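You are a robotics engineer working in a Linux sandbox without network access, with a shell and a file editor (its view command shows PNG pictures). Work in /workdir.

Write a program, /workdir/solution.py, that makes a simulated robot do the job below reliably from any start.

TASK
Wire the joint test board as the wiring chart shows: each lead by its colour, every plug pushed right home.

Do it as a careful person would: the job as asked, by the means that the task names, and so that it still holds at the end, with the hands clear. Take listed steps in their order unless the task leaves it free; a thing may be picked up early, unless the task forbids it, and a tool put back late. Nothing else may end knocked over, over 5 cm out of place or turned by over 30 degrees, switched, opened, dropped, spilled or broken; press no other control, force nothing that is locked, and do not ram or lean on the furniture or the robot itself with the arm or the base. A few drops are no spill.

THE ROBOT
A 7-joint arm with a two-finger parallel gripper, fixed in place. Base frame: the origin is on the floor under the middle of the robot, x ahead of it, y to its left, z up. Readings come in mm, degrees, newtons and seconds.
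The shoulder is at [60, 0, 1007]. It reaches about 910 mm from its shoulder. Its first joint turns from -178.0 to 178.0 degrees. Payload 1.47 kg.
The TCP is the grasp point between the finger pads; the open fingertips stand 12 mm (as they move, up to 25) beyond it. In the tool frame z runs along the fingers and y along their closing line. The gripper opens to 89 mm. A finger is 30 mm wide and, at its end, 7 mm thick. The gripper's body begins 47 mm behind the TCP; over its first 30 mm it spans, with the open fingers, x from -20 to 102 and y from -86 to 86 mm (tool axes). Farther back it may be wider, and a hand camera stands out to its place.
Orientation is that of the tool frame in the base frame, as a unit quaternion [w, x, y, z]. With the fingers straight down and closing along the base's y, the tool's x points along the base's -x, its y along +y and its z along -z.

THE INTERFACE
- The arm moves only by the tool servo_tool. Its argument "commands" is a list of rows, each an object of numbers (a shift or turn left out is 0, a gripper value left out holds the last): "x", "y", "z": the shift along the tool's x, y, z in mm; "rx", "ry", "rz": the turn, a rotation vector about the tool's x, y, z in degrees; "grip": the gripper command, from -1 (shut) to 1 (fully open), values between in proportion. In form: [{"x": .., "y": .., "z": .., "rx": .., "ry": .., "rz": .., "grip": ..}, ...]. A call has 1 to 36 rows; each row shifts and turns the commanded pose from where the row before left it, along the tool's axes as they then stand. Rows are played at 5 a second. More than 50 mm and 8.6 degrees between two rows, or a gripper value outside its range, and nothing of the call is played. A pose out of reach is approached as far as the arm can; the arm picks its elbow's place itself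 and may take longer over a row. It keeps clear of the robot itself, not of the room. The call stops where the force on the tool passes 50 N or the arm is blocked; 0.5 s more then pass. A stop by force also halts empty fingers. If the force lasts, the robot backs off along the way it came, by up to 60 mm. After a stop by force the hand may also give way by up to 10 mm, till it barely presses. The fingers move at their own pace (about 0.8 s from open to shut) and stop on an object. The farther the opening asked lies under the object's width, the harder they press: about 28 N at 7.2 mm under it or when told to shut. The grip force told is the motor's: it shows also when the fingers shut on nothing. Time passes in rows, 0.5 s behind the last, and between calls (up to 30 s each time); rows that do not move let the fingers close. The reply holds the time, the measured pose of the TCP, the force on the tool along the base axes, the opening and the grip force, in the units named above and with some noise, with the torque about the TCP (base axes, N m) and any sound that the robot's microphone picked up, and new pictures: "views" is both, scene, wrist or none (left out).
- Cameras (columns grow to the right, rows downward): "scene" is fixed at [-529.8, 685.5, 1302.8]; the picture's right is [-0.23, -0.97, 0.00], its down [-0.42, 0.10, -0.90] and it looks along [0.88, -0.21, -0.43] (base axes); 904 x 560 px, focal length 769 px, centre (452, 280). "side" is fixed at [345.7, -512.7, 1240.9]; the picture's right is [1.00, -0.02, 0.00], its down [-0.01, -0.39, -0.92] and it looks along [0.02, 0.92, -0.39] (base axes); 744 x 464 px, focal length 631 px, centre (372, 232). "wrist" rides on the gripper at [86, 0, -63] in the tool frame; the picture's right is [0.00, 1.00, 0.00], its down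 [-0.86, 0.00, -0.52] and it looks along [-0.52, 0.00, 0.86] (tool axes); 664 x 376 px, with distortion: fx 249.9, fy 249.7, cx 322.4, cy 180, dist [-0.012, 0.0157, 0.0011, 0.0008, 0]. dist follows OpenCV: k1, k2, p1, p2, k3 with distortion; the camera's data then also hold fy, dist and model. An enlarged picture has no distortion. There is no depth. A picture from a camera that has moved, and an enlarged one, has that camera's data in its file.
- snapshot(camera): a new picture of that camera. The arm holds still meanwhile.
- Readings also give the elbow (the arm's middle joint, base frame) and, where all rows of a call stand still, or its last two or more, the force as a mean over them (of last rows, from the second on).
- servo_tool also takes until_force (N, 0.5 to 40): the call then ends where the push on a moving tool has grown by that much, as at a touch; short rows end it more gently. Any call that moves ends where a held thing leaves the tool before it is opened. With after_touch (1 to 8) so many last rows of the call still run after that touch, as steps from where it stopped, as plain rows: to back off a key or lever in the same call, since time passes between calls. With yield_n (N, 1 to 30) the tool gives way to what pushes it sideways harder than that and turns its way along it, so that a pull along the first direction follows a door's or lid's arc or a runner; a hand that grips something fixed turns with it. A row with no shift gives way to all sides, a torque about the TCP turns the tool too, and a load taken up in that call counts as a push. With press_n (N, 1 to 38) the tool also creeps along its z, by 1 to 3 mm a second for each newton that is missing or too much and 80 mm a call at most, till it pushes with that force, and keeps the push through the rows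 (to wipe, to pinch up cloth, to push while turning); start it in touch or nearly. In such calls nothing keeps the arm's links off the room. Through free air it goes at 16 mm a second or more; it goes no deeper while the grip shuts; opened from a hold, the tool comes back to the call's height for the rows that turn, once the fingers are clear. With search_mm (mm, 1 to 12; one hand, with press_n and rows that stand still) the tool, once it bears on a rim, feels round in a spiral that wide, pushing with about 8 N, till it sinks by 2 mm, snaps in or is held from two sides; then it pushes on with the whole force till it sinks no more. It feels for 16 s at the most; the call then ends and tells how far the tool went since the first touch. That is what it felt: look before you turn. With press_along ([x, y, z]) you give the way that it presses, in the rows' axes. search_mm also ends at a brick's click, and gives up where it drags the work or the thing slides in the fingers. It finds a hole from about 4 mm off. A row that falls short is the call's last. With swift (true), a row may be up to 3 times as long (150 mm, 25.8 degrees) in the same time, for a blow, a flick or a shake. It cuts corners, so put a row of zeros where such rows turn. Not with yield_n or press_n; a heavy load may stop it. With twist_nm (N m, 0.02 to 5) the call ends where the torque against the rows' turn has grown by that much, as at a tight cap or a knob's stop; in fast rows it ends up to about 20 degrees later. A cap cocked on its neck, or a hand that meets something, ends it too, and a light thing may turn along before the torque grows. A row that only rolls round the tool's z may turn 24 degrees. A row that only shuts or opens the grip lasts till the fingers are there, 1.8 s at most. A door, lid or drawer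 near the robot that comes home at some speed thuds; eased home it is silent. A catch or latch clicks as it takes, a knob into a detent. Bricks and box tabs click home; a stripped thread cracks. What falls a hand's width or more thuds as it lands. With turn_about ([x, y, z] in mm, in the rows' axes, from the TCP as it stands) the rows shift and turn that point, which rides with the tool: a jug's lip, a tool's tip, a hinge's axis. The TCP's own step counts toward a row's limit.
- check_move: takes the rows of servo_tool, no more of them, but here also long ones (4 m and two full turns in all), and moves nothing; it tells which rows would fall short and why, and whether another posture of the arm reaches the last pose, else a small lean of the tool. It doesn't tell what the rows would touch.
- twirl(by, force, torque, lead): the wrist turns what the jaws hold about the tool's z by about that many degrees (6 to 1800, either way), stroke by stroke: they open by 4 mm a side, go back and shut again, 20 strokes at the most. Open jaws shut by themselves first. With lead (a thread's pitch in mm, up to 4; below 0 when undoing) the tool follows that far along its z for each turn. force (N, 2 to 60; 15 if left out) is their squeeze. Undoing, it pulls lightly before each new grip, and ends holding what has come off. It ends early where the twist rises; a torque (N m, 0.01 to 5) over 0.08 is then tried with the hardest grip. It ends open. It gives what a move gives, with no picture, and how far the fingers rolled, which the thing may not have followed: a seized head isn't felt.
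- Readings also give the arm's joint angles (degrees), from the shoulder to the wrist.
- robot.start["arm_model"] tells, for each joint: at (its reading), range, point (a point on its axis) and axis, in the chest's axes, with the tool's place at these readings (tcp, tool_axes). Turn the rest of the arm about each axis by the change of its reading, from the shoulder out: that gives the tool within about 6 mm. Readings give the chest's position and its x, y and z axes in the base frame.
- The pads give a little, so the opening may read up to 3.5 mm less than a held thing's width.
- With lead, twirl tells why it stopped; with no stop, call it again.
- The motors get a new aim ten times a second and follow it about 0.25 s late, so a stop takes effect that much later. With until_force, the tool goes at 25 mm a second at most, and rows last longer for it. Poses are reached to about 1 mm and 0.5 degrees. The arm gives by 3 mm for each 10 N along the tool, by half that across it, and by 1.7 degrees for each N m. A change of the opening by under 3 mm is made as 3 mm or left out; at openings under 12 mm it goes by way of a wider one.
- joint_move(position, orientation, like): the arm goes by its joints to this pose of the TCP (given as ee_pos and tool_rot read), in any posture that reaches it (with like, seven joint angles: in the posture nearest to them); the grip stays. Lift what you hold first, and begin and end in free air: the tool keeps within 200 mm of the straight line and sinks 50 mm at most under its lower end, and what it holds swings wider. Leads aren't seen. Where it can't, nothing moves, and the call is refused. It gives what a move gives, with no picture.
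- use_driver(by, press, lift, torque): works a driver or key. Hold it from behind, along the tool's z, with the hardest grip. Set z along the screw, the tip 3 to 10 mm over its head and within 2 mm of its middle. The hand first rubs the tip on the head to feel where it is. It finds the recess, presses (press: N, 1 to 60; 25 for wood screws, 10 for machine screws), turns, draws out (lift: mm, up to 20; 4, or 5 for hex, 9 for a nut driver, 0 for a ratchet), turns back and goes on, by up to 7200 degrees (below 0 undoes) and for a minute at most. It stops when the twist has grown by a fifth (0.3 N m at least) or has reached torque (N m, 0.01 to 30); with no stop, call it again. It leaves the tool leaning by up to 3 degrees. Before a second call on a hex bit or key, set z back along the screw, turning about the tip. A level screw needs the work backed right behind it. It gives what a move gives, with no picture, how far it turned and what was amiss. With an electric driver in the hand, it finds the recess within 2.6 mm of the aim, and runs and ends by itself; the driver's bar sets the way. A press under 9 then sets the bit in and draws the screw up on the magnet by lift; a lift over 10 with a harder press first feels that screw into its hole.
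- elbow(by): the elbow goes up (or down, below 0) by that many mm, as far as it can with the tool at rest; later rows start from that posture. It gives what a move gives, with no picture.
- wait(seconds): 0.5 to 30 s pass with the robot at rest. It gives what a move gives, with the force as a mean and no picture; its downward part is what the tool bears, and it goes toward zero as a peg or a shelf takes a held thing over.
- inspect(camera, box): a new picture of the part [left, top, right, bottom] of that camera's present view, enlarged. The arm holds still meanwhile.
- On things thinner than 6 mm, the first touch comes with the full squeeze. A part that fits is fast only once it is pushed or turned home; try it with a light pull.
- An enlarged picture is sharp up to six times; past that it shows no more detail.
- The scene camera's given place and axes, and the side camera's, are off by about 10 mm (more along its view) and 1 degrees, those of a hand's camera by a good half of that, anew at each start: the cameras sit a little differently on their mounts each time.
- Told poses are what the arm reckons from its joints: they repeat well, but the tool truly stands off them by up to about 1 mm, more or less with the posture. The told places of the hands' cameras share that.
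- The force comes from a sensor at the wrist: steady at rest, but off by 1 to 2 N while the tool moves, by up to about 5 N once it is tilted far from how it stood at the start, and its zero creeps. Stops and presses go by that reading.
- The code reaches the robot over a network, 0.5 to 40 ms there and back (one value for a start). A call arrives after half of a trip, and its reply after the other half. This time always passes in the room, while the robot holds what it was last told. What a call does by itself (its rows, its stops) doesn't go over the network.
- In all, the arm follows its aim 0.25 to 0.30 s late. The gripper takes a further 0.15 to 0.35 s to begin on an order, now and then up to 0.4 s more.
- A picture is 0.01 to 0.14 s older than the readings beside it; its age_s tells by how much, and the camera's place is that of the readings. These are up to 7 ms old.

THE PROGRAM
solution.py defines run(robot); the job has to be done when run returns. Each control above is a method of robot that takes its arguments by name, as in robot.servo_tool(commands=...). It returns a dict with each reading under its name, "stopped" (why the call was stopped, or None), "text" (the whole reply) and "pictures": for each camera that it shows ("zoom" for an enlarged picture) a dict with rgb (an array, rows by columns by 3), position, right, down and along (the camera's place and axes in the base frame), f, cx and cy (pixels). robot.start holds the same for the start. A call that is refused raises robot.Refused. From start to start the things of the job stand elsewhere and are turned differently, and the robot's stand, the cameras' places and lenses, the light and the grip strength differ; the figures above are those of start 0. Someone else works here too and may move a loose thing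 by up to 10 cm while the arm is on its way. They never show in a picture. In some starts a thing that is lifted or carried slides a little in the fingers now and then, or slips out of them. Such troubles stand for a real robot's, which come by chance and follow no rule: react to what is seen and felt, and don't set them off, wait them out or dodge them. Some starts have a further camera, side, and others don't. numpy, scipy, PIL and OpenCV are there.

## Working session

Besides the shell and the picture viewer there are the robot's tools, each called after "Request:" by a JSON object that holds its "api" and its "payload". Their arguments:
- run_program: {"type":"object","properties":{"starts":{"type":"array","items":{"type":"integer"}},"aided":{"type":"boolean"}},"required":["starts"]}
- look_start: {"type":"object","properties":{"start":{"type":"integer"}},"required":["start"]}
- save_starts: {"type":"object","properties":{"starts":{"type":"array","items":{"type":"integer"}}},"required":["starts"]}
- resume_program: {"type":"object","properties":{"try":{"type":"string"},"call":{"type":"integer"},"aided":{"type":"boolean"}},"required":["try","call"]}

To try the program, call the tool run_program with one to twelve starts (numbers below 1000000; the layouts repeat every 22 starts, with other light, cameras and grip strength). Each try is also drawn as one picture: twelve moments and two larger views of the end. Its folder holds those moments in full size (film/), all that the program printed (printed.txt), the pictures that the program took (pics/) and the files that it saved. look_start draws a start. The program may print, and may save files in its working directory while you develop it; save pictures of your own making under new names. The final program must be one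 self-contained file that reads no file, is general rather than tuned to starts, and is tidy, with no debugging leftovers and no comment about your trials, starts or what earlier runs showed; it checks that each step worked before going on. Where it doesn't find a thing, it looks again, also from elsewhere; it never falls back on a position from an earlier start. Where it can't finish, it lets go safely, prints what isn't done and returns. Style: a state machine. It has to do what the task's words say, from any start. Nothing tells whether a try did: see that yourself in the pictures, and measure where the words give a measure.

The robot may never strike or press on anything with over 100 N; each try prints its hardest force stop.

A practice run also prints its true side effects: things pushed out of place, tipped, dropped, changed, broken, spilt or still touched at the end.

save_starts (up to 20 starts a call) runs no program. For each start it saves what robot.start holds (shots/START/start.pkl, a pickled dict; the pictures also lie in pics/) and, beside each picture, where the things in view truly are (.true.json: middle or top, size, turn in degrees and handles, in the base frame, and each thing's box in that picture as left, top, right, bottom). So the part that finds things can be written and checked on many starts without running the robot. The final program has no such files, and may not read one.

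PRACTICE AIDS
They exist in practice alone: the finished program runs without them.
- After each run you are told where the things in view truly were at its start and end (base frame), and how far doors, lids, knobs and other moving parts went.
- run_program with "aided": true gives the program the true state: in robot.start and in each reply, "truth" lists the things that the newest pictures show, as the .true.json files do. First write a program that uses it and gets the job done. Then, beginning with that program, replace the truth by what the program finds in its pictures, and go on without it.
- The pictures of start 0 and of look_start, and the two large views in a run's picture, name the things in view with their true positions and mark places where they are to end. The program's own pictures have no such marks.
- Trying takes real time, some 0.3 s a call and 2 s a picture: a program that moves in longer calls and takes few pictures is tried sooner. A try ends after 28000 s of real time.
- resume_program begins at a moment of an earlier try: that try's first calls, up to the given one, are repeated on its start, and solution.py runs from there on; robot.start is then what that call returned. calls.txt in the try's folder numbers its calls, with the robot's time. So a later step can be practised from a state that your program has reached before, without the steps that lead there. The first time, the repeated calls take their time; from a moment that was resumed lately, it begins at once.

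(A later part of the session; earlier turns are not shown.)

View /workdir/tmp/m1.png

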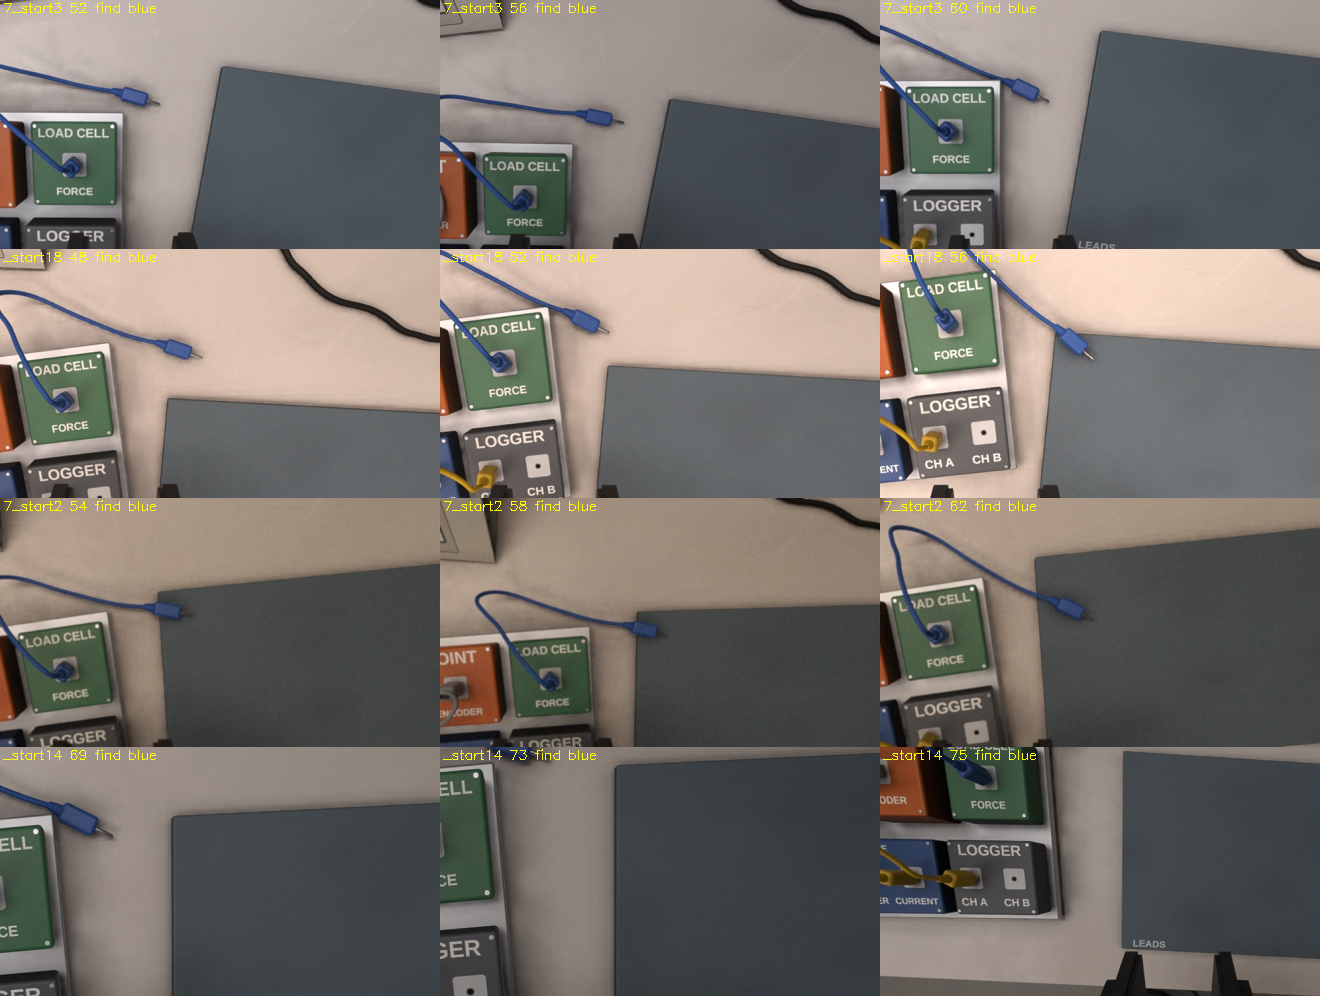

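```bash
cd /workdir && wc -l src/*.py && cat src/a_base.py
```

```text
  507 src/a_base.py
   65 src/b_table.py
  218 src/c_plugs.py
  520 src/d_job.py
   89 src/dev_log.py
   33 src/dev_truth.py
 1432 total
"""Wires the joint test board as its chart shows.

The board is measured with the wrist camera. Each lead is then wired plug by plug: find the
plug, pick it up, see how it sits in the fingers and press it into its socket until it snaps.
Lengths are in mm, angles in degrees, forces in N.
"""
import itertools
import math
from collections import Counter, namedtuple

import cv2
import numpy as np
from scipy import ndimage, optimize
from scipy.spatial.transform import Rotation

# The chart: the sockets of each lead. Wiring from left to right keeps the hand off the finished
# leads. From the first socket of each, the lead's other plug comes to rest clear of the board.
WIRING = {
    "red": ("POWER", "24 V OUT"),
    "grey": ("JOINT ENCODER", "DRIVE ENCODER"),
    "yellow": ("CH A", "CURRENT"),
    "blue": ("FORCE", "CH B"),
}

# The board's frame: x to the right, y to the back, z up from the table.
SOCKETS = {
    "24 V OUT": (-93, 50, 56), "JOINT ENCODER": (0, 50, 56), "FORCE": (93, 50, 44),
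    "POWER": (-106, -50, 44), "DRIVE ENCODER": (-52, -50, 44), "CURRENT": (2, -50, 44),
    "CH A": (64, -50, 44), "CH B": (110, -50, 44),
}
Block = namedtuple("Block", "x0 x1 y0 y1 top colour")
BLOCKS = (
    Block(-140, 140, -100, 100, 10, "metal"),
    Block(-133, -53, 12, 88, 56, "grey"), Block(-40, 40, 12, 88, 56, "orange"),
    Block(53, 133, 12, 88, 44, "green"), Block(-133, 29, -88, -12, 44, "blue"),
    Block(41, 133, -88, -12, 44, "grey"),
)
BARE_SPOT = (-79, -50, 44)  # a flat place on top, between two sockets
PLATE = 21.4  # side of the pale square round each socket
MAT_HEIGHT = 8
SHOULDER_OVER_TABLE = 257  # roughly, till the board has been measured
TABLE_COLOUR = np.array([160, 155, 150])  # pictures are balanced to give the table this colour

# A plug's frame: the origin in its front face, x toward the cable, y across its width.
# span: how far from its plugged-in twin a plug comes to rest; drift: how far round its cable pushes it.
Plug = namedtuple("Plug", "colour width height pin pin_width pin_height keyed span drift")
PLUGS = {plug.colour: plug for plug in (
    Plug("red", 14, 14, 10, 5, 5, False, 160, 0), Plug("grey", 16, 14, 14, 12, 7.6, True, 220, 20),
    Plug("yellow", 14, 14, 15, 3, 3, False, 160, 0), Plug("blue", 14, 14, 15, 3, 3, False, 160, 0))}
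BODY_LENGTH, RELIEF_END = 26, 36
MIDDLE = np.array([BODY_LENGTH / 2, 0, 0])

FINGER_TIP, FINGER_HALF_WIDTH = 25, 15
OPENING = 32  # the fingers' opening round a plug
MOST_STRAIN = 30  # postures that strain the arm more are not used
MAST = np.array([-165, 165])  # where the mast on the robot's stand is, from the shoulder

X, Y, UP = np.eye(3)


# ---------------------------------------------------------------------------------- geometry

def unit(v):
    return v / np.maximum(np.linalg.norm(v, axis=-1, keepdims=True), 1e-9)


def ramp(values, zero, one):
    return np.clip((values - zero) / (one - zero), 0, 1)


def turn(axis, degrees):
    return Rotation.from_rotvec(np.multiply.outer(np.radians(degrees), axis)).as_matrix()


def heading(azimuth):
    return turn(UP, azimuth) @ X


def azimuth_of(v):
    return math.degrees(math.atan2(v[1], v[0]))


def wrap(degrees):
    return (degrees + 180) % 360 - 180


def attitude(azimuth, tilt):
    """Axes with z down and x toward the azimuth, then x raised by the tilt."""
    return turn(UP, azimuth) @ turn(X, 180) @ turn(Y, tilt)


class Pose:
    def __init__(self, axes, place):
        self.axes, self.place = np.asarray(axes, float), np.asarray(place, float)

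    def __matmul__(self, other):
        return Pose(self.axes @ other.axes, self.outer(other.place))

    def inverse(self):
        return Pose(self.axes.T, -self.place @ self.axes)

    def outer(self, points):
        return np.asarray(points) @ self.axes.T + self.place

    def inner(self, points):
        return (np.asarray(points) - self.place) @ self.axes

    def shifted(self, shift):
        return Pose(self.axes, self.place + shift)

    def backed(self, distance):
        return self.shifted(-distance * self.axes[:, 2])

    def turned(self, axis, degrees, pivot=np.zeros(3)):
        """Turned about one of its own axes, through a point of its own."""
        rotation = turn(axis, degrees)
        return self @ Pose(rotation, pivot - rotation @ pivot)

    def angle_to(self, other):
        return math.degrees(Rotation.from_matrix(self.axes.T @ other.axes).magnitude())

    @property
    def azimuth(self):
        return azimuth_of(self.axes[:, 1]) + 90


def small_pose(values):
    return Pose(Rotation.from_rotvec(values[3:], degrees=True).as_matrix(), values[:3])


def grid(xs, ys, zs):
    return np.stack(np.meshgrid(xs, ys, zs, indexing="ij"), -1).astype(float)


def corners(box):
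    return grid(box[0:2], box[2:4], box[4:6]).reshape(-1, 3)


def filling(box, spacing):
    sides = [np.linspace(a, b, math.ceil((b - a) / spacing) + 1) for a, b in zip(box[::2], box[1::2])]
    return grid(*sides).reshape(-1, 3)


# ----------------------------------------------------------------------------------- the arm

def finger_boxes(opening):
    """The fingers and their links as boxes (x0, x1, y0, y1, z0, z1) in the tool's frame."""
    pad, half = opening / 2, FINGER_HALF_WIDTH
    right = [(-half, half, pad, pad + 7, 5, FINGER_TIP), (-half, half, pad, pad + 15, -22, 5),
             (-half, half, pad, pad + 28, -38, -20), (-half, half, pad, pad + 42, -50, -36)]
    return right + [(x0, x1, -y1, -y0, z0, z1) for x0, x1, y0, y1, z0, z1 in right]


# The open hand as points: the fingers, then the gap between their links and, with a margin, the
# body, its box, the camera and the wrist.
HAND = np.concatenate([filling(box, 5) for box in finger_boxes(OPENING)] + [filling(box, 12) for box in (
    (-12, 12, -12, 12, -44, -20), (-23, 23, -58, 58, -65, -44), (-28, 28, -52, 52, -90, -65), (-35, 35, -50, 50, -120, -90),
    (-43, 43, -45, 45, -250, -120),
    (-57, -32, -21, 21, -119, -75), (66, 94, -16, 16, -97, -57), (80, 106, -16, 16, -97, -72),
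    (30, 80, -10, 10, -120, -85))])


class Kinematics:
    """The arm's joints, to find postures clear of their limits, the table, the mast and a straight wrist."""

    def __init__(self, start):
        model = start["arm_model"]
        chest = Pose(np.transpose(start["chest axes"]), start["chest position"])
        self.zero = np.array(model["at"])
        self.low, self.high = np.transpose(model["range"])
        self.points = chest.outer(model["point"])
        self.axes = unit(np.array(model["axis"]) @ chest.axes.T)
        self.tool = chest @ Pose(np.transpose(model["tool_axes"]), model["tcp"])
        self.shoulder = self.points[1]

    def bearing(self, place):
        return azimuth_of(place - self.shoulder)

    def forward(self, joints):
        """For each row of joint angles: the tool's axes and place, and each joint's point and axis."""
        vectors = (self.axes * np.radians(joints - self.zero)[..., None]).reshape(-1, 3)
        turns = Rotation.from_rotvec(vectors).as_matrix().reshape(-1, 7, 3, 3)
        link, origin, points, axes = np.eye(3)[None], np.zeros((len(joints), 3)), [], []
        for point, axis, rotation in zip(self.points, self.axes, turns.swapaxes(0, 1)):
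            points.append(origin + link @ point)
            link = link @ rotation
            axes.append(link @ axis)
            origin = points[-1] - link @ point
        return link @ self.tool.axes, origin + link @ self.tool.place, np.stack(points, 1), np.stack(axes, 1)

    def pose(self, joints):
        axes, place = self.forward(joints[None])[:2]
        return Pose(axes[0], place[0])

    def solve(self, pose, joints, stiffness=1):
        """Leads rows of joint angles to the pose, the third joint staying. Gives them and their strain.

        With little stiffness only the tool's place is met, and its axes go as they may.
        """
        for _ in range(24):
            tool_axes, place, points, axes = self.forward(joints)
            miss = np.c_[(pose.place - place) / 300,
                         stiffness * Rotation.from_matrix(pose.axes @ tool_axes.swapaxes(1, 2)).as_rotvec()]
            columns = np.concatenate([np.cross(axes, place[:, None] - points) / 300, stiffness * axes], 2)
            columns[:, 2] = 0
            step = np.degrees(columns @ np.linalg.solve(
                columns.swapaxes(1, 2) @ columns + 1e-3 * np.eye(6), miss[..., None]))[..., 0]
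            joints = joints + step / np.maximum(np.abs(step).max(1, keepdims=True) / 25, 1)
            joints = np.clip(joints, self.low + 2, self.high - 2)
        elbow, wrist = points[:, 3] - self.shoulder, points[:, 5] - self.shoulder
        stretch = np.linalg.norm(wrist, axis=1)
        gap = np.linalg.norm(np.linspace(elbow, wrist, 7)[..., :2] - MAST, axis=-1).min(0)
        margin = np.minimum(joints - self.low, self.high - joints)
        strain = ((np.maximum(22 - margin, 0) ** 2).sum(1) / 12 + 0.4 * np.maximum(30 - np.abs(joints[:, 5]), 0)
                  + 8 * (joints[:, 5] < 0) + np.abs(joints[:, 2]) / 12 + np.maximum(-140 - wrist[:, 2], 0) / 3
                  + np.maximum(np.abs(stretch - 433) - 175, 0) / 3 + np.maximum(140 - gap, 0) ** 2 / 70)
        possible = ((np.abs(miss).max(1) < 4e-3) & (stretch > 228) & (stretch < 638) & (wrist[:, 2] > -185)
                    & (gap > 95))
        return joints, np.where(possible, strain, np.inf)

    def posture(self, pose, near=None):
        """The joint angles that hold the pose most easily, and their strain: infinite if none do."""
        bearing = self.bearing(pose.backed(240).place)
        spin = -wrap(pose.azimuth - bearing)
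        seeds = [[bearing - 0.8 * swivel, 10, swivel, 120, roll, 60, np.clip(spin - roll, -170, 170)]
                 for swivel in range(-75, 76, 25) for roll in (0, -110, 110)]
        joints, strain = self.solve(pose, np.array(seeds))
        best = np.argmin(strain if near is None else strain + np.abs(joints - near).max(1) / 25)
        return joints[best], strain[best]


class Arm:
    def __init__(self, robot):
        self.robot = robot
        self.reading = robot.start
        self.kinematics = Kinematics(robot.start)
        self.wide = View(robot.start["pictures"]["wrist"])
        self.mount = self.pose.inverse() @ self.wide.pose
        self.mount_error = small_pose(np.zeros(6))
        self.gain = None

    @property
    def pose(self):
        w, x, y, z = self.reading["tool_rot"]
        return Pose(Rotation.from_quat([x, y, z, w]).as_matrix(), self.reading["ee_pos"])

    @property
    def width(self):
        return self.reading["width"]

    @property
    def joints(self):
        return np.array(self.reading["joint angles"])

    def heard(self, sound):
        return any(line.startswith("heard") and sound in line for line in self.reading["text"].splitlines())

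    def strain(self, *poses):
        return max(self.kinematics.posture(pose)[1] for pose in poses)

    def suits(self, pose):
        """Whether the arm holds that pose easily in the posture that it has now."""
        return self.kinematics.solve(pose, self.joints[None])[1][0] < MOST_STRAIN + 10

    def eased(self, pose):
        """That pose, with the fingers leant outward or inward, and shifted so, as far as the arm needs it."""
        bearing, leans = self.kinematics.bearing(pose.place), range(-24, 49, 12)
        for shift in (0, -40, 40, -80, -120, -160):
            options = [Pose(turn(heading(bearing - 90), lean) @ pose.axes, pose.place + shift * heading(bearing))
                       for lean in leans]
            costs = [self.strain(option) + abs(lean) / 3 for option, lean in zip(options, leans)]
            if min(costs) < MOST_STRAIN:
                return options[np.argmin(costs)]
        return pose

    def is_at(self, pose):
        return np.linalg.norm(pose.place - self.pose.place) < 4 and pose.angle_to(self.pose) < 3

    def rows(self, start, end, step, ease):
        """Rows along a straight line that never turn the wrist through its limit."""
        bearing = self.kinematics.bearing(start.place)
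        sweep = wrap(self.kinematics.bearing(end.place) - bearing)
        spin = wrap(end.azimuth - start.azimuth)
        if abs(spin) > 40:
            spin = sweep + wrap(end.azimuth - bearing - sweep) - wrap(start.azimuth - bearing)
        rest = Rotation.from_matrix(start.axes.T @ turn(UP, -spin) @ end.axes).as_rotvec()
        count = math.ceil(max(np.linalg.norm(end.place - start.place) / step,
                              (abs(spin) + math.degrees(np.linalg.norm(rest))) / 8.4, 1))
        rows, last = [], start
        speeds = np.convolve(np.ones(count), np.hanning(ease + 2)[1:-1])
        for share in speeds.cumsum() / speeds.sum():
            axes = turn(UP, share * spin) @ start.axes @ Rotation.from_rotvec(share * rest).as_matrix()
            pose = Pose(axes, start.place + share * (end.place - start.place))
            change = last.inverse() @ pose
            values = np.r_[change.place, Rotation.from_matrix(change.axes).as_rotvec(degrees=True)]
            rows.append(dict(zip(("x", "y", "z", "rx", "ry", "rz"), values.tolist())))
            last = pose
        return rows

    def move(self, *poses, step=30, ease=1, opening=None, **options):
        """Goes straight through the poses, gathering speed over ease rows. Tells whether it came to the last."""
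        path = (self.pose,) + poses
        rows = [row for start, end in zip(path, poses) for row in self.rows(start, end, step, ease)]
        if opening is not None:
            rows[0]["grip"] = opening / 44.5 - 1
        for first in range(0, len(rows), 36):
            self.reading = self.robot.servo_tool(commands=rows[first:first + 36], **options)
            if self.reading["stopped"]:
                break
        return self.is_at(poses[-1])

    def legs(self, goal, floor, then):
        """Stations (pose, joints) of a way to the goal that keeps the hand above the floor."""
        kinematics, first = self.kinematics, self.joints
        last = kinematics.posture(then or goal, first)[0]
        last, strain = kinematics.solve(goal, last[None])
        last, strain = (last[0], strain[0]) if strain[0] < np.inf else kinematics.posture(goal, first)
        if strain == np.inf:
            return []
        stations = []
        for share in np.linspace(0, 1, math.ceil(np.abs(last - first).max() / 55) + 1):
            joints = first + share * (last - first)
            axes = kinematics.pose(joints).axes
            place = self.pose.place + share * (goal.place - self.pose.place)
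            lift = max(floor - place[2] - (HAND @ axes[2]).min(), 0)
            if share == 1 and lift < 20:
                stations.append((goal, last))
            elif share > 0 or lift > 20:
                station = Pose(axes, place + lift * UP)
                if kinematics.solve(station, joints[None], 0.03)[1][0] == np.inf:
                    station = self.eased(station)
                joints = kinematics.solve(station, joints[None], 0.03)[0][0]
                stations.append((kinematics.pose(joints), joints))
        return stations

    def travel(self, goal, floor, then=None):
        """Goes by the joints, into a posture that also suits the pose after the goal. Tells whether it came there."""
        for pose, joints in self.legs(goal, floor, then):
            x, y, z, w = Rotation.from_matrix(pose.axes).as_quat().tolist()
            try:
                self.reading = self.robot.joint_move(
                    position=pose.place.tolist(), orientation=[w, x, y, z], like=joints.tolist())
            except self.robot.Refused:  # the next leg must at least begin as high
                self.move(self.pose.shifted(max(pose.place[2] - self.pose.place[2], 0) * UP))
            if self.reading["stopped"]:
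                return False
        self.wait(0.5)
        near = goal.angle_to(self.pose) < 52 and np.linalg.norm((goal.place - self.pose.place)[:2]) < 90
        return self.is_at(goal) or near and self.move(goal, step=25)

    def grip(self, opening):
        self.reading = self.robot.servo_tool(commands=[{"grip": opening / 44.5 - 1}])

    def wait(self, seconds):
        self.reading = self.robot.wait(seconds=seconds)

    def press_down(self, force, tilt=0, **options):
        """Presses straight down, tilting the hand meanwhile. Tells whether something was heard to snap."""
        rows = [{}] * 2 + [{"ry": tilt / 8}] * (8 if tilt else 0) + [{}] * 2
        self.reading = self.robot.servo_tool(
            commands=rows, press_n=force, press_along=(-UP @ self.pose.axes).tolist(), **options)
        return self.heard("snap")

    def look(self, target, span=None):
        """A wrist picture, span mm wide round the target, or else the whole view."""
        height, width = self.wide.rgb.shape[:2]
        box = [0, 0, width, height]
        if span:
            local = (self.pose @ self.mount).inner(target)
            half = min(self.wide.focal * span / 2 / local[2] / width, 0.5) * np.array([width, height])
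            middle = self.wide.centre + self.wide.focal * local[:2] / local[2]
            middle = np.clip(middle, half, [width, height] - half)
            box = [int(v) for v in np.r_[middle - half, middle + half]]
        picture = self.robot.inspect(camera="wrist", box=box)["pictures"]["zoom"]
        view = View(picture, self.mount_error, self.gain)
        view.clear[view.cover([self.pose.outer(corners(box)) for box in finger_boxes(self.width)])] = 0
        return view


# ---------------------------------------------------------------------------------- pictures

class View:
    """A picture and the pinhole camera that took it."""

    def __init__(self, picture, mount_error=None, gain=None):
        self.rgb = picture["rgb"].astype(np.float32)
        if gain is None:
            paleness = self.rgb.min(2)
            low, high = np.percentile(paleness, [80, 97])
            gain = TABLE_COLOUR / np.median(self.rgb[(paleness >= low) & (paleness <= high)], 0)
        self.gain = gain
        self.rgb *= gain
        self.told = Pose(np.transpose([picture[k] for k in ("right", "down", "along")]), picture["position"])
        self.pose = self.told if mount_error is None else self.told @ mount_error
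        self.focal = picture["f"]
        self.centre = np.array([picture["cx"], picture["cy"]])
        self.clear = np.ones(self.rgb.shape[:2], np.float32)

    def project(self, points):
        local = self.pose.inner(points)
        return self.centre - 0.5 + self.focal * local[..., :2] / np.maximum(local[..., 2:], 1)

    def on_level(self, pixel, height):
        """The point at that height that shows at the pixel."""
        ray = self.pose.axes @ np.r_[pixel + 0.5 - self.centre, self.focal]
        return self.pose.place + ray * (height - self.pose.place[2]) / ray[2]

    def scale(self, point):
        """Pixels for each mm at that point."""
        return self.focal / max(self.pose.inner(point)[2], 50)

    def sample(self, image, points, border=cv2.BORDER_CONSTANT):
        """The image's values where the points show; outside it 0, or as the border says."""
        pixels = np.clip(self.project(points), -9, 9999).astype(np.float32)
        values = cv2.remap(image, pixels.reshape(len(pixels), -1, 2), None, cv2.INTER_LINEAR, borderMode=border)
        return values.reshape(pixels.shape[:-1] + image.shape[2:])

    def cover(self, solids):
        """The pixels that these convex solids cover."""
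        mask = np.zeros(self.clear.shape, np.uint8)
        for points in solids:
            if self.pose.inner(points)[:, 2].min() > 5:
                cv2.fillConvexPoly(mask, cv2.convexHull(self.project(points).astype(np.int32)), 1)
        return mask > 0


# --------------------------------------------------------------------------------- the board

# The range of each module's hue, and its least saturation.
MODULE_COLOURS = {"orange": (10, 34, 0.48), "green": (100, 170, 0.16), "blue": (208, 240, 0.31)}


def block_corners(board, block, bottom=None):
    """The corners of a block's top, or of all of it down to that height."""
    return board.outer(corners(block[:4] + (block.top if bottom is None else bottom, block.top)))


def spot_board(view, shoulder):
    """The board's rough pose from its three coloured modules, or None."""
    hsv = cv2.cvtColor(cv2.GaussianBlur(view.rgb, (0, 0), 1) / 255, cv2.COLOR_RGB2HSV)
    cell, top = 4, shoulder[2] - SHOULDER_OVER_TABLE + 49
    steps = np.arange(-1000, 1000, cell)
    plane = grid(steps, steps, [top])[:, :, 0]
    blobs, model = [], []
    for block in BLOCKS:
        if block.colour not in MODULE_COLOURS:
            continue
        low, high, vivid = MODULE_COLOURS[block.colour]
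        mask = (hsv[..., 0] > low) & (hsv[..., 0] < high) & (hsv[..., 1] > vivid) & (hsv[..., 2] > 0.13)
        mask = (view.sample(mask.astype(np.float32), plane) > 0.5).astype(np.uint8)
        mask = cv2.morphologyEx(mask, cv2.MORPH_CLOSE, np.ones((5, 5)))
        mask = cv2.morphologyEx(mask, cv2.MORPH_OPEN, np.ones((5, 5)))
        _, _, stats, middles = cv2.connectedComponentsWithStats(mask)
        share = stats[1:, 4] * cell ** 2 / ((block.x1 - block.x0) * (block.y1 - block.y0))
        blobs.append([complex(*(steps[0] + cell * m[::-1])) for m in middles[1:][(share > 0.12) & (share < 3)]])
        model.append(complex(block.x0 + block.x1, block.y0 + block.y1) / 2)
    model, best, pose = np.array(model), 45, None
    for seen in map(np.array, itertools.product(*blobs)):
        spin = np.vdot(model - model.mean(), seen - seen.mean())
        spin /= abs(spin)
        origin = seen.mean() - spin * model.mean()
        misfit = np.abs(origin + spin * model - seen).max()
        if misfit < best:
            best, pose = misfit, Pose(turn(UP, np.angle(spin, deg=True)), [origin.real, origin.imag, top - 49])
    return pose


def find_plates(view, board, names, reach):
    """Where the socket plates show, within reach mm of where they should: {name: pixel}."""
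    cell, rim = 0.25, 14
    steps = np.arange(-rim - reach, rim + reach + cell / 2, cell)
    patch = grid(steps, steps, [0])[:, :, 0]
    half, gap, inner = round(PLATE / 2 / cell), round(1.3 / cell), slice(round(rim / cell), -round(rim / cell))
    paleness = np.log(view.rgb.min(2) + 5)
    found = {}
    for name in names:
        points = board.outer(patch + SOCKETS[name])
        image, clear = view.sample(paleness, points), view.sample(view.clear, points)
        sides = []
        for axis, sign in itertools.product((0, 1), (-1, 1)):
            contrast = np.roll(image, sign * gap, axis) - np.roll(image, -sign * gap, axis)
            edge = ndimage.uniform_filter1d(clear * np.tanh(contrast / 0.4), 2 * (half - gap) + 1, 1 - axis)
            sides.append(np.roll(edge, -sign * half, axis)[inner, inner])
        score = np.min(sides, 0)
        if score.max() > 0.4:
            shift = cell * np.array(ndimage.center_of_mass(np.maximum(score - 0.7 * score.max(), 0))) - reach
            found[name] = view.project(board.outer(np.r_[shift, 0] + SOCKETS[name]))
    return found


def fit_board(board, sightings, mount_error=None, height_slack=30):
    """The board's pose, the camera's mounting error (unless known) and the misfit in mm, from (view, plates) pairs."""
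    def unpack(values):
        return board @ Pose(turn(UP, values[3]), values[:3]), mount_error or small_pose(values[4:])

    def misses(values):
        pose, error = unpack(values)
        result = []
        for view, plates in sightings:
            view.pose = view.told @ error
            for name, pixel in plates.items():
                socket = pose.outer(SOCKETS[name])
                result.extend((view.project(socket) - pixel) / view.scale(socket))
        return np.r_[result, values[2] / height_slack, values[4:7] / 15, values[7:] / 2]

    fit = optimize.least_squares(misses, np.zeros(10), loss="soft_l1", f_scale=0.5)
    return unpack(fit.x) + (np.median(np.abs(misses(fit.x)[:-7])),)
```

```bash
cd /workdir && cat src/d_job.py
```

```text
# ----------------------------------------------------------------------------------- the job

LEAN = 28  # the fingers' best lean over a plug's cable: the hand then clears the board's other plugs
ARCHES = 205  # how high the wired cables stand over the table
GIVE = 4  # how far the wrist tilts under the push that a plug takes
TAIL_DROP, TAIL_REACH = 325, 60  # how far below and ahead of the fingers a lifted lead's other plug hangs

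Grasp = namedtuple("Grasp", "cost plug frame tool")  # the kind of plug as it is gripped, its pose and the tool's
Seat = namedtuple("Seat", "plug pose")  # the kind of plug as it was gripped, and its pose in the board's frame


def grasp_of(plug, lean, depth):
    """The tool in a plug's frame. The fingers end just behind its front face, depth mm past its underside."""
    c, s = math.cos(math.radians(lean)), math.sin(math.radians(lean))
    return Pose(turn(Y, -lean), [3 + FINGER_HALF_WIDTH * c + FINGER_TIP * s, 0,
                                 plug.height / 2 - 0.7 + depth - FINGER_TIP * c - FINGER_HALF_WIDTH * s])


class Job:
    """The state machine: each state is a method that returns the next one."""

    def __init__(self, robot):
        self.robot = robot
        self.arm = Arm(robot)
        self.board = self.table = None
        self.seated = {}  # socket: Seat
        self.tries = Counter()
        self.colour = self.socket = None  # the lead at work, and the socket that it goes to next
        self.expected = None  # where its loose plug should lie
        self.spots = []  # resting places that have been tried for that plug
        self.misses = []  # grasps of it that came to nothing
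        self.views, self.others = [], []  # the views of the plug found, and the poses of those beside it
        self.grasp = None
        self.plug = self.held = None  # the kind of plug in the fingers, and its pose in the tool's frame
        self.target = None  # its pose when it is home
        self.presses = 0  # how often it has failed to go home

    def run(self):
        state = self.survey
        try:
            while state:
                state = state()
        except self.robot.Refused as refusal:
            print(f"The robot refused an order: {refusal}")
            self.let_go()
            self.finish()

    # Helpers

    @property
    def anchor(self):
        """The socket that already holds the lead's other plug, if any."""
        return next((name for name in WIRING[self.colour] if name in self.seated), None)

    @property
    def ahead(self):
        """The level direction in which the fingers point at the socket."""
        return unit(self.over(0).axes[:, 2] * (1, 1, 0))

    def holding(self):
        return abs(self.arm.width - self.plug.width) < 2.5

    def mark_obstacles(self, loose=()):
        self.table.set_plugs([self.board @ seat.pose for seat in self.seated.values()] + list(loose))

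    def travel(self, goal, then=None, height=ARCHES):
        top = self.table.top if self.table else self.arm.kinematics.shoulder[2] - SHOULDER_OVER_TABLE
        return self.arm.travel(goal, top + height, then)

    def viewpoint(self, target, axes, height, back=0, side=0):
        """The tool's pose that puts the camera that far over, behind and beside the target."""
        across = axes[:, 1]
        camera = target + height * UP + side * across - back * np.cross(UP, across)
        return Pose(axes, camera - axes @ self.arm.mount.place)

    def look_down(self, target, height, sides, span=None):
        """Views of the target from places side by side above it."""
        bearing, options = self.arm.kinematics.bearing(target), []
        for swing, tilt in itertools.product((0, 25, -25, 55, -55), (20, 8, 34, 48)):
            back = height * math.tan(math.radians(tilt - 20))
            poses = [self.viewpoint(target, attitude(bearing + swing, tilt), height, back, side) for side in sides]
            options.append((self.arm.strain(*poses) + abs(tilt - 20) / 4 + abs(swing) / 10, poses))
            if options[-1][0] < 8:
                break
        poses = sorted(min(options, key=lambda option: option[0])[1],
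                       key=lambda pose: np.linalg.norm(pose.place - self.arm.pose.place))
        views = [self.arm.look(target, span) for pose in poses if self.travel(pose)]
        for view in views if self.table else ():
            self.table.update(view)
        return views

    def let_go(self):
        """Opens the fingers and draws them out from under the cable."""
        arm, self.held = self.arm, None
        arm.grip(OPENING)
        ends = [arm.pose.backed(distance).shifted(distance / 5 * UP) for distance in (100, 80, 60, 45)]
        arm.move(next(filter(arm.suits, ends), ends[-1]), step=16)

    def feel_height(self, board):
        """The table's height, by a light touch on the board; None if that is not felt where it should be."""
        arm = self.arm
        touch = board @ Pose(attitude(90, 0), BARE_SPOT + FINGER_TIP * UP)
        if not self.travel(touch.shifted(12 * UP), height=0):
            return None
        arm.move(touch.shifted(-9 * UP), step=1.2, until_force=5)
        stopped, rise = arm.reading["stopped"], arm.pose.place[2] + 1.6 - touch.place[2]  # the arm gives a little
        arm.move(touch.shifted(50 * UP), step=15)
        return board.place[2] + rise if stopped and abs(rise) < 7 else None

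    def plan_insertion(self, plug, held, tail=None):
        """The best way round for a plug, held so, to stand in its socket: (cost, the plug's pose) or None.

        The hand is to stay off the tail, the place of the lead's other plug.
        """
        swings = range(-75, 76, 15) if not plug.keyed else (0,) if plug == PLUGS[plug.colour] else (-90, 90)
        socket, options = np.array(SOCKETS[self.socket]), []
        for swing in swings:
            target = self.board @ Pose(attitude(90 + swing, 90), socket)
            tool = target @ held.inverse()
            heights = self.table.height_over(tool.outer(HAND))
            room = heights[HAND[:, 2] < 0].min()
            cost = 0.08 * abs(swing) + max(15 - room, 0)
            if tail is not None:
                apart = wrap(swing - 90 - azimuth_of(self.board.inner(tail) - socket))
                cost += 0.3 * max(55 - abs(apart), 0)
            if heights[HAND[:, 2] >= 0].min() > 0 and room > -3:
                options.append((cost, target, tool))
        best = None
        for cost, target, tool in sorted(options, key=lambda option: option[0]):
            if best and cost > best[0]:
                break
            strain = self.arm.strain(tool, tool.shifted(60 * UP))
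            if strain < MOST_STRAIN and not (best and cost + strain > best[0]):
                best = cost + strain, target
        return best

    def plan_grasp(self, pose, like=None, rolls=(0, -10, 10, -20, 20, -30, 30)):
        """The best Grasp of a plug that is free, within reach and lets it be plugged in, or None."""
        options, whole = [], PLUGS[self.colour]
        body = corners((0, BODY_LENGTH, -whole.width / 2, whole.width / 2, -whole.height / 2, whole.height / 2))
        underside = pose.outer(np.r_[body, [-whole.pin * X]])[:, 2].min()  # it may lie on something unseen
        for face, roll in itertools.product(range(0, 360, 90), rolls):
            frame = pose.turned(X, face + roll)
            plug = sideways(whole) if face % 180 else whole
            if frame.axes[2, 2] > 0.3:
                continue
            for lean, depth in itertools.product((LEAN, 24, 20, 16, 11, 5, 34), (6, 4.5, 3, 1.5, 0, -1.5, -3)):
                tool = frame @ grasp_of(plug, lean, depth)
                cost = (0.4 * abs(roll) + 20 * abs(frame.axes[2, 1]) + 0.8 * abs(lean - LEAN) + 0.7 * (6 - depth)
                        + 4 * max(-depth, 0) + 8 * (plug != whole) + (tool.angle_to(like) / 4 if like else 0)
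                        + sum(12 for miss in self.misses if miss.tool.angle_to(tool) < 7))
                options.append((cost, plug, lean, depth, frame, tool))
        best, reached, insertions = None, set(), {}
        for cost, plug, lean, depth, frame, tool in sorted(options, key=lambda option: option[0]):
            if best and cost > best.cost - 3:
                break
            if ((id(frame), lean) in reached or self.table.clearance(tool) < 0
                    or tool.outer(HAND)[:, 2].min() < underside - 1.5):
                continue
            reached.add((id(frame), lean))
            strain = self.arm.strain(tool, tool.backed(50))
            if strain < MOST_STRAIN and (plug, lean) not in insertions:
                insertions[plug, lean] = self.plan_insertion(plug, grasp_of(plug, lean, 1.5).inverse())
            if strain < MOST_STRAIN and insertions[plug, lean]:
                cost += (strain + insertions[plug, lean][0]) / 3
                if not (best and cost > best.cost):
                    best = Grasp(cost, plug, frame, tool)
        return best

    def resting_place(self):
        """A place for the lead's other plug: bare, off the board, within reach and out of the hand's way."""
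        table, cramp, span = self.table, self.table.cramp(), self.plug.span
        socket = self.board.outer(np.multiply(SOCKETS[self.socket], (1, 1, 0)))
        plan = self.plan_insertion(self.plug, self.held)
        hand = wrap(plan[1].azimuth + 180 - table.yaw) if plan else -90
        options = []
        for bearing in range(-68, 33, 4):
            way = heading(table.yaw + bearing)
            pick = Pose(attitude(table.yaw + bearing + 180, 12), socket + (span - 40) * way + 30 * UP)
            cost = (0.15 * abs(bearing + self.plug.drift) + 0.4 * max(55 - abs(bearing - hand), 0)
                    + min(self.arm.strain(pick), 60) / 2)
            for farther in (0, 15, 30, 45):
                spot = socket + (span + farther) * way
                tried = sum(max(30 - np.linalg.norm(spot - other), 0) for other in self.spots)
                room = table.at(cramp, spot) + 0.5 * table.at(cramp, spot - 25 * way)
                options.append((cost + room + 0.4 * farther + 0.5 * tried, spot))
        return min(options, key=lambda option: option[0])[1]

    def is_loose(self, fit):
        """Whether a plug that was seen may be the lead's loose one."""
        place = self.board.inner(fit.pose.outer(MIDDLE))
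        misses = sum(np.linalg.norm(miss.frame.place - fit.pose.place) < 10 for miss in self.misses)
        return (misses < (3 if fit.score > 0.72 else 1)
                and all(np.linalg.norm((place - SOCKETS[name]) * (1, 1, 0.3)) > 20 for name in self.seated)
                and not (self.anchor and np.linalg.norm(place - SOCKETS[self.anchor]) > 370))

    def look_closer(self):
        """Plans the grasp anew with a view from here. Tells whether the plug is still there to be taken."""
        plug, frame = PLUGS[self.colour], self.grasp.frame
        guess = frame if self.grasp.plug == plug else frame.turned(X, 90)
        view = PlugView(self.arm.look(guess.outer(MIDDLE), 120), plug, self.board)
        fit = fit_any_roll(self.views + [view], guess)
        shifted = fit_nearby(view, fit.pose)
        if shifted.score > max(fit.scores[-1] + 0.15, 0.65):
            self.views, fit = [], shifted
        self.views.append(view)
        grasp = fit.scores[-1] > 0.45 and self.plan_grasp(fit.pose, self.grasp.tool)
        self.grasp = grasp or self.grasp
        return bool(grasp)

    def sight_socket(self):
        """Sets the target right by the socket plates that show near it."""
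        view, shifts = self.arm.look(self.target.place), []
        for name, pixel in find_plates(view, self.board, SOCKETS.keys() - self.seated.keys(), 5).items():
            socket = self.board.outer(SOCKETS[name])
            if np.linalg.norm(socket - self.target.place) < 130:
                shifts.append(view.on_level(pixel, socket[2]) - socket)
        if shifts:
            self.target = self.target.shifted(np.median(shifts, 0))

    def over(self, height):
        """The tool's pose that holds the plug's tip so high over its socket, leaning against the wrist's give."""
        plug = self.target.turned(Y, -GIVE / 2, -self.plug.pin * X)
        return plug.shifted((self.plug.pin + height) * UP) @ self.held.inverse()

    def press_home(self):
        """Feels for the hole and pushes; if the plug jams halfway, rights it under a harder push."""
        arm = self.arm
        if arm.press_down(23, search_mm=4):
            return True
        if not self.holding() or arm.pose.place[2] > self.over(-3).place[2]:
            return False
        lean = Rotation.from_matrix((self.over(0).inverse() @ arm.pose).axes).as_rotvec(degrees=True)[1]
        return arm.press_down(30, -lean - GIVE / 4, turn_about=self.held.place.tolist())

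    def take_seated(self, name):
        """Takes hold of the plug in that socket. Tells whether there is one; None if it can't be reached."""
        seat = self.seated.pop(name)
        self.mark_obstacles()
        self.seated[name], self.colour, self.socket, self.misses = seat, seat.plug.colour, name, []
        pose = (self.board @ seat.pose).turned(X, 0 if seat.plug == PLUGS[self.colour] else 90)
        grasp = self.plan_grasp(pose, rolls=[0])
        self.arm.grip(OPENING)
        if not (grasp and self.travel(grasp.tool.backed(50), grasp.tool)):
            return None
        if not self.arm.move(grasp.tool, step=6, until_force=10):
            self.let_go()
            return None
        self.arm.grip(0)
        self.plug, self.held = grasp.plug, grasp.tool.inverse() @ grasp.frame
        return self.holding()

    # States

    def survey(self):
        """Finds the board and measures it, and with it the wrist camera's mounting."""
        self.tries["survey"] += 1
        if self.tries["survey"] > 4:
            return self.finish
        arm, shoulder = self.arm, self.arm.kinematics.shoulder
        guess = spot_board(View(self.robot.snapshot(camera="scene")["pictures"]["scene"]), shoulder)
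        places = [pose.place for pose in (guess, self.board) if pose]
        places += [shoulder + 540 * heading(bearing) - SHOULDER_OVER_TABLE * UP for bearing in (60, 10, 110, -40)]
        arm.grip(0)
        for place in places:
            views = self.look_down(place, 400, [0], 750)
            board = views and spot_board(views[0], shoulder)
            if board:
                break
        else:
            return self.survey
        middle = board.outer([0, 0, 45])
        bearing = arm.kinematics.bearing(middle)
        for swing, tilt, back, side in ((-35, 15, -20, -60), (-10, 45, 150, -50), (15, 38, 90, 110), (40, 22, 10, 40)):
            if self.travel(arm.eased(self.viewpoint(middle, attitude(bearing + swing, tilt), 290, back, side))):
                views.append(arm.look(middle, 420))
        free = [name for name in SOCKETS if name not in self.seated]
        known_error = arm.mount_error if self.board else None
        for reach in (13, 5, 2):
            sightings = [(view, find_plates(view, board, free, reach)) for view in views[1:]]
            if sum(len(plates) for _, plates in sightings) < 5:
                return self.choose if self.board else self.survey
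            board, error, misfit = fit_board(board, sightings, known_error)
        if misfit > 0.7:
            return self.survey
        height = self.table.top if self.table else self.feel_height(board)
        if height is not None:
            board = board.shifted((height - board.place[2]) * UP)
            board, error, _ = fit_board(board, sightings, known_error, height_slack=0.1)
        arm.mount_error, arm.gain, self.board, self.table = error, views[0].gain, board, Table(board)
        views[0].pose = views[0].told @ error
        self.table.update(views[0])
        return self.map_table

    def map_table(self):
        """Looks beside the board for the mat that the leads lie on."""
        for local in ((280, -60, 0), (-300, -60, 0)):
            self.look_down(self.board.outer(local), 400, [0])
            if self.table.mat_middle() is not None:
                break
        return self.choose

    def choose(self):
        """Takes up the next socket that lacks its plug."""
        self.tries["survey"] = self.presses = 0
        for colour, sockets in WIRING.items():
            free = [name for name in sockets if name not in self.seated]
            if free and self.tries[colour] < 12:
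                if colour != self.colour:
                    self.expected, self.spots, self.misses = None, [], []
                self.colour, self.socket = colour, free[0]
                self.tries[colour] += 1
                return self.find
        return self.check

    def find(self):
        """Looks for a loose plug of the lead, first where it should be and then farther afield."""
        if self.anchor and len(self.misses) >= 3:
            return self.unplug
        places = [] if self.expected is None else [(self.expected, 460)]
        if self.anchor:
            socket = np.array(SOCKETS[self.anchor]) * (1, 1, 0)
            shifts = (170, 90, 0), (90, -90, 0), (-110, -90, 0), (-50, 90, 0)
            places += [(self.board.outer(socket + shift), 540) for shift in shifts]
        else:
            mat = self.table.mat_middle()
            places += [] if mat is None else [(mat - 40 * self.board.axes[:, 1], 520)]
            places += [(self.board.outer(local), 540)
                       for local in ((220, -110, 0), (0, -90, 0), (480, -60, 0), (260, 90, 0), (0, 90, 0))]
        for place, span in places:
            plug = PLUGS[self.colour]
            self.views = [PlugView(view, plug, self.board) for view in self.look_down(place, 320, (-110, 110), span)]
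            fits = find_plugs(self.views, self.table, place, span) if len(self.views) == 2 else []
            fits, options = [fit for fit in fits if self.is_loose(fit)], []
            for fit in fits:
                others = [other.pose for other in fits if other is not fit and other.score > 0.7]
                self.mark_obstacles(others)
                grasp = self.plan_grasp(fit.pose)
                if grasp:
                    doubt = 150 * max(0.8 - fit.score, 0)
                    options.append((grasp.cost + doubt + self.board.inner(fit.pose.place)[0] / 25, grasp, others))
            if options:
                _, self.grasp, self.others = min(options, key=lambda option: option[0])
                self.expected = self.grasp.frame.place
                return self.pick
            if self.anchor and any(fit.score > 0.75 for fit in fits):
                break
        if self.anchor:
            return self.unplug
        self.tries[self.colour] += 3
        self.expected, self.misses = None, []
        return self.choose

    def pick(self):
        """Comes close, makes sure of how the plug lies now and takes it."""
        arm = self.arm
        self.mark_obstacles(self.others)
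        arm.grip(OPENING)
        ready = self.travel(self.grasp.tool.backed(50), self.grasp.tool) and self.look_closer()
        for _ in range(3):
            before = self.grasp.tool
            if ready and before.angle_to(arm.pose) > 15:
                ready = arm.move(arm.pose.shifted(20 * UP)) and self.travel(before.backed(50), before, 30)
            ready = ready and arm.move(before.backed(18), step=12) and self.look_closer()
            if not ready or np.linalg.norm(before.place - self.grasp.tool.place) < 7:
                break
        else:
            ready = False
        if ready and arm.move(self.grasp.tool.backed(14), self.grasp.tool, step=5, until_force=10):
            arm.grip(0)
            self.plug, frame = self.grasp.plug, self.grasp.frame
            if abs(arm.width - self.plug.height) < abs(arm.width - self.plug.width):
                self.plug = sideways(self.plug)
            if abs(arm.width - self.plug.width) < 1:
                self.held = arm.pose.inverse() @ frame
                self.held.place[1] = 0
                return self.carry if self.anchor else self.lay_tail
        self.misses.append(self.grasp)
        self.let_go()
        return self.choose

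    def lay_tail(self):
        """Lifts the lead by its first plug till the other one hangs free, and lays that down near the socket."""
        arm, table, start, span = self.arm, self.table, self.arm.pose, self.plug.span
        spot = self.resting_place()
        self.spots.append(spot)
        inward = unit((self.board.outer(SOCKETS[self.socket]) - spot) * (1, 1, 0))
        # Held as it will be plugged in, the cable stays untwisted; but a flat plug is to tip onto its broad side.
        plan = not self.plug.keyed and self.plan_insertion(self.plug, self.held, spot)
        bearing = arm.kinematics.bearing(spot)
        azimuth = bearing + np.clip(wrap((plan[1].azimuth if plan else azimuth_of(-inward)) - bearing), -125, 125)
        below = spot - TAIL_REACH * heading(azimuth)
        above, *arc = (arm.eased(Pose(attitude(azimuth, tilt), below + way * inward + height * UP))
                       for tilt, way, height in ((0, 0, TAIL_DROP + 55), (0, 0, TAIL_DROP),
                                                 (7, 0.7 * span - 60, 0.7 * span + 150), (15, span - 45, 190)))
        high = Pose(attitude(start.azimuth, 0), np.r_[start.place[:2], table.top + TAIL_DROP + 55])
        stages = [([start.shifted(30 * UP), arm.eased(high.shifted(30 * self.board.axes[:, 1]))],
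                   dict(step=5, until_force=15)),
                  ([above], dict(step=26, ease=12)), (arc, dict(step=12, ease=8))]
        for poses, options in stages:
            arm.move(*poses, **options)
            if not self.holding():
                return self.dropped
            if arm.reading["stopped"]:
                return self.put_back
        self.expected, self.misses = spot, []
        return self.carry

    def carry(self):
        """Turns the plug upright and brings it to its socket; a second plug from the hand's side, off its cable."""
        arm = self.arm
        if self.anchor:
            arm.move(arm.pose.shifted(35 * UP), step=10)
        self.mark_obstacles()
        plan = self.plan_insertion(self.plug, self.held, None if self.anchor else self.expected)
        there = False
        if plan:
            self.target = plan[1]
            stops = [self.over(50).shifted(-back * self.ahead) for back in ((60, 30, 0) if self.anchor else (0,))]
            stop = next((stop for stop in stops if arm.strain(stop) < MOST_STRAIN), stops[-1])
            there = self.travel(stop, self.over(0), 105)
        if not self.holding():
            return self.dropped
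        if not there:
            return self.put_back
        self.sight_socket()
        return self.insert

    def insert(self):
        """Sees how the plug sits in the fingers, sets it upright over the socket and presses it home."""
        arm, aside = self.arm, 26 * self.plug.keyed * self.board.axes[:, 0]  # a flat pin shows best over a plain top
        arm.move(self.over(20).shifted(aside), step=5, until_force=10)
        guess = arm.pose @ self.held
        fit = fit_held(PlugView(arm.look(guess.outer(MIDDLE), 76), self.plug, self.board, held=True), guess)
        if fit.score > 0.5:
            self.held = arm.pose.inverse() @ fit.pose
        way = [self.over(12), self.over(3)]
        if self.presses:  # a cable may lie on the socket: the pin sweeps it away
            sweep = turn(UP, (0, 0, 90, -90)[self.presses]) @ self.ahead
            way = [self.over(height).shifted(shift * sweep) for height, shift in ((14, -15), (2, -15), (2, 12), (2, 0))]
        fits = self.holding() and self.table.clearance(self.over(-self.plug.pin)) > -4
        if fits and arm.move(*way, step=4, until_force=10) and self.press_home():
            self.seated[self.socket] = Seat(self.plug, self.board.inverse() @ self.target)
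            self.misses = []
            self.let_go()
            return self.choose
        arm.move(arm.pose.shifted(35 * UP), step=3)
        self.presses += 1
        if not self.holding():
            return self.dropped
        return self.carry if fits and self.presses < 4 else self.put_back

    def put_back(self):
        """Takes the plug back to where it was picked up and lays it down, to begin anew."""
        arm, place = self.arm, self.grasp.tool
        self.travel(place.shifted(60 * UP), place, 105)
        height = self.table.height_over(arm.pose.outer(HAND)).min()
        arm.move(arm.pose.shifted(-max(height - 1, 0) * UP), step=4, until_force=4)
        self.expected = arm.pose.place * (1, 1, 0) + self.table.top * UP
        self.misses.append(self.grasp)
        self.let_go()
        return self.survey

    def dropped(self):
        """The plug has slipped out of the fingers: it is to be looked for under them."""
        self.expected, self.misses = self.arm.pose.place * (1, 1, 0) + self.table.top * UP, []
        self.let_go()
        return self.choose

    def unplug(self):
        """The lead's loose plug can't be had where it lies: draws the other one again, to lay it down anew."""
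        arm, name = self.arm, self.anchor
        taken = self.take_seated(name)
        if taken is None:
            return self.choose
        drawn = arm.pose.shifted(30 * UP)
        if taken and not (arm.move(drawn, step=1.2) or arm.move(drawn, step=1.2)):
            self.let_go()
            return self.choose
        del self.seated[name]
        if not self.holding():
            return self.dropped
        self.travel(arm.eased(Pose(attitude(arm.pose.azimuth, 10), arm.pose.place + 50 * UP)), height=105)
        return self.lay_tail

    def check(self):
        """Looks at the finished board, and presses again each plug that isn't seen to be home."""
        self.tries["check"] += 1
        if self.tries["check"] > 3 or not self.seated:
            return self.finish
        views = self.look_down(self.board.outer([0, 0, 60]), 290, (-130, 130), 480)
        for name, seat in list(self.seated.items()):
            if self.tries[name] or looks_home(views, seat, self.board):
                continue
            self.tries[name] += 1
            taken = self.take_seated(name)
            if taken:
                self.arm.press_down(23)
            if taken is not None:
                self.let_go()
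            if taken is False:
                del self.seated[name]
                self.colour, self.tries[name] = None, 0
            return self.choose
        return self.finish

    def finish(self):
        """Takes the hand clear and tells what isn't done."""
        if self.table and self.arm.pose.place[2] < self.table.top + ARCHES:
            self.travel(self.arm.eased(self.arm.pose.shifted(150 * UP)))
        for colour, sockets in WIRING.items():
            for name in sockets:
                if name not in self.seated:
                    print(f"Not done: no {colour} plug is home in {name}.")


def run(robot):
    Job(robot).run()
```

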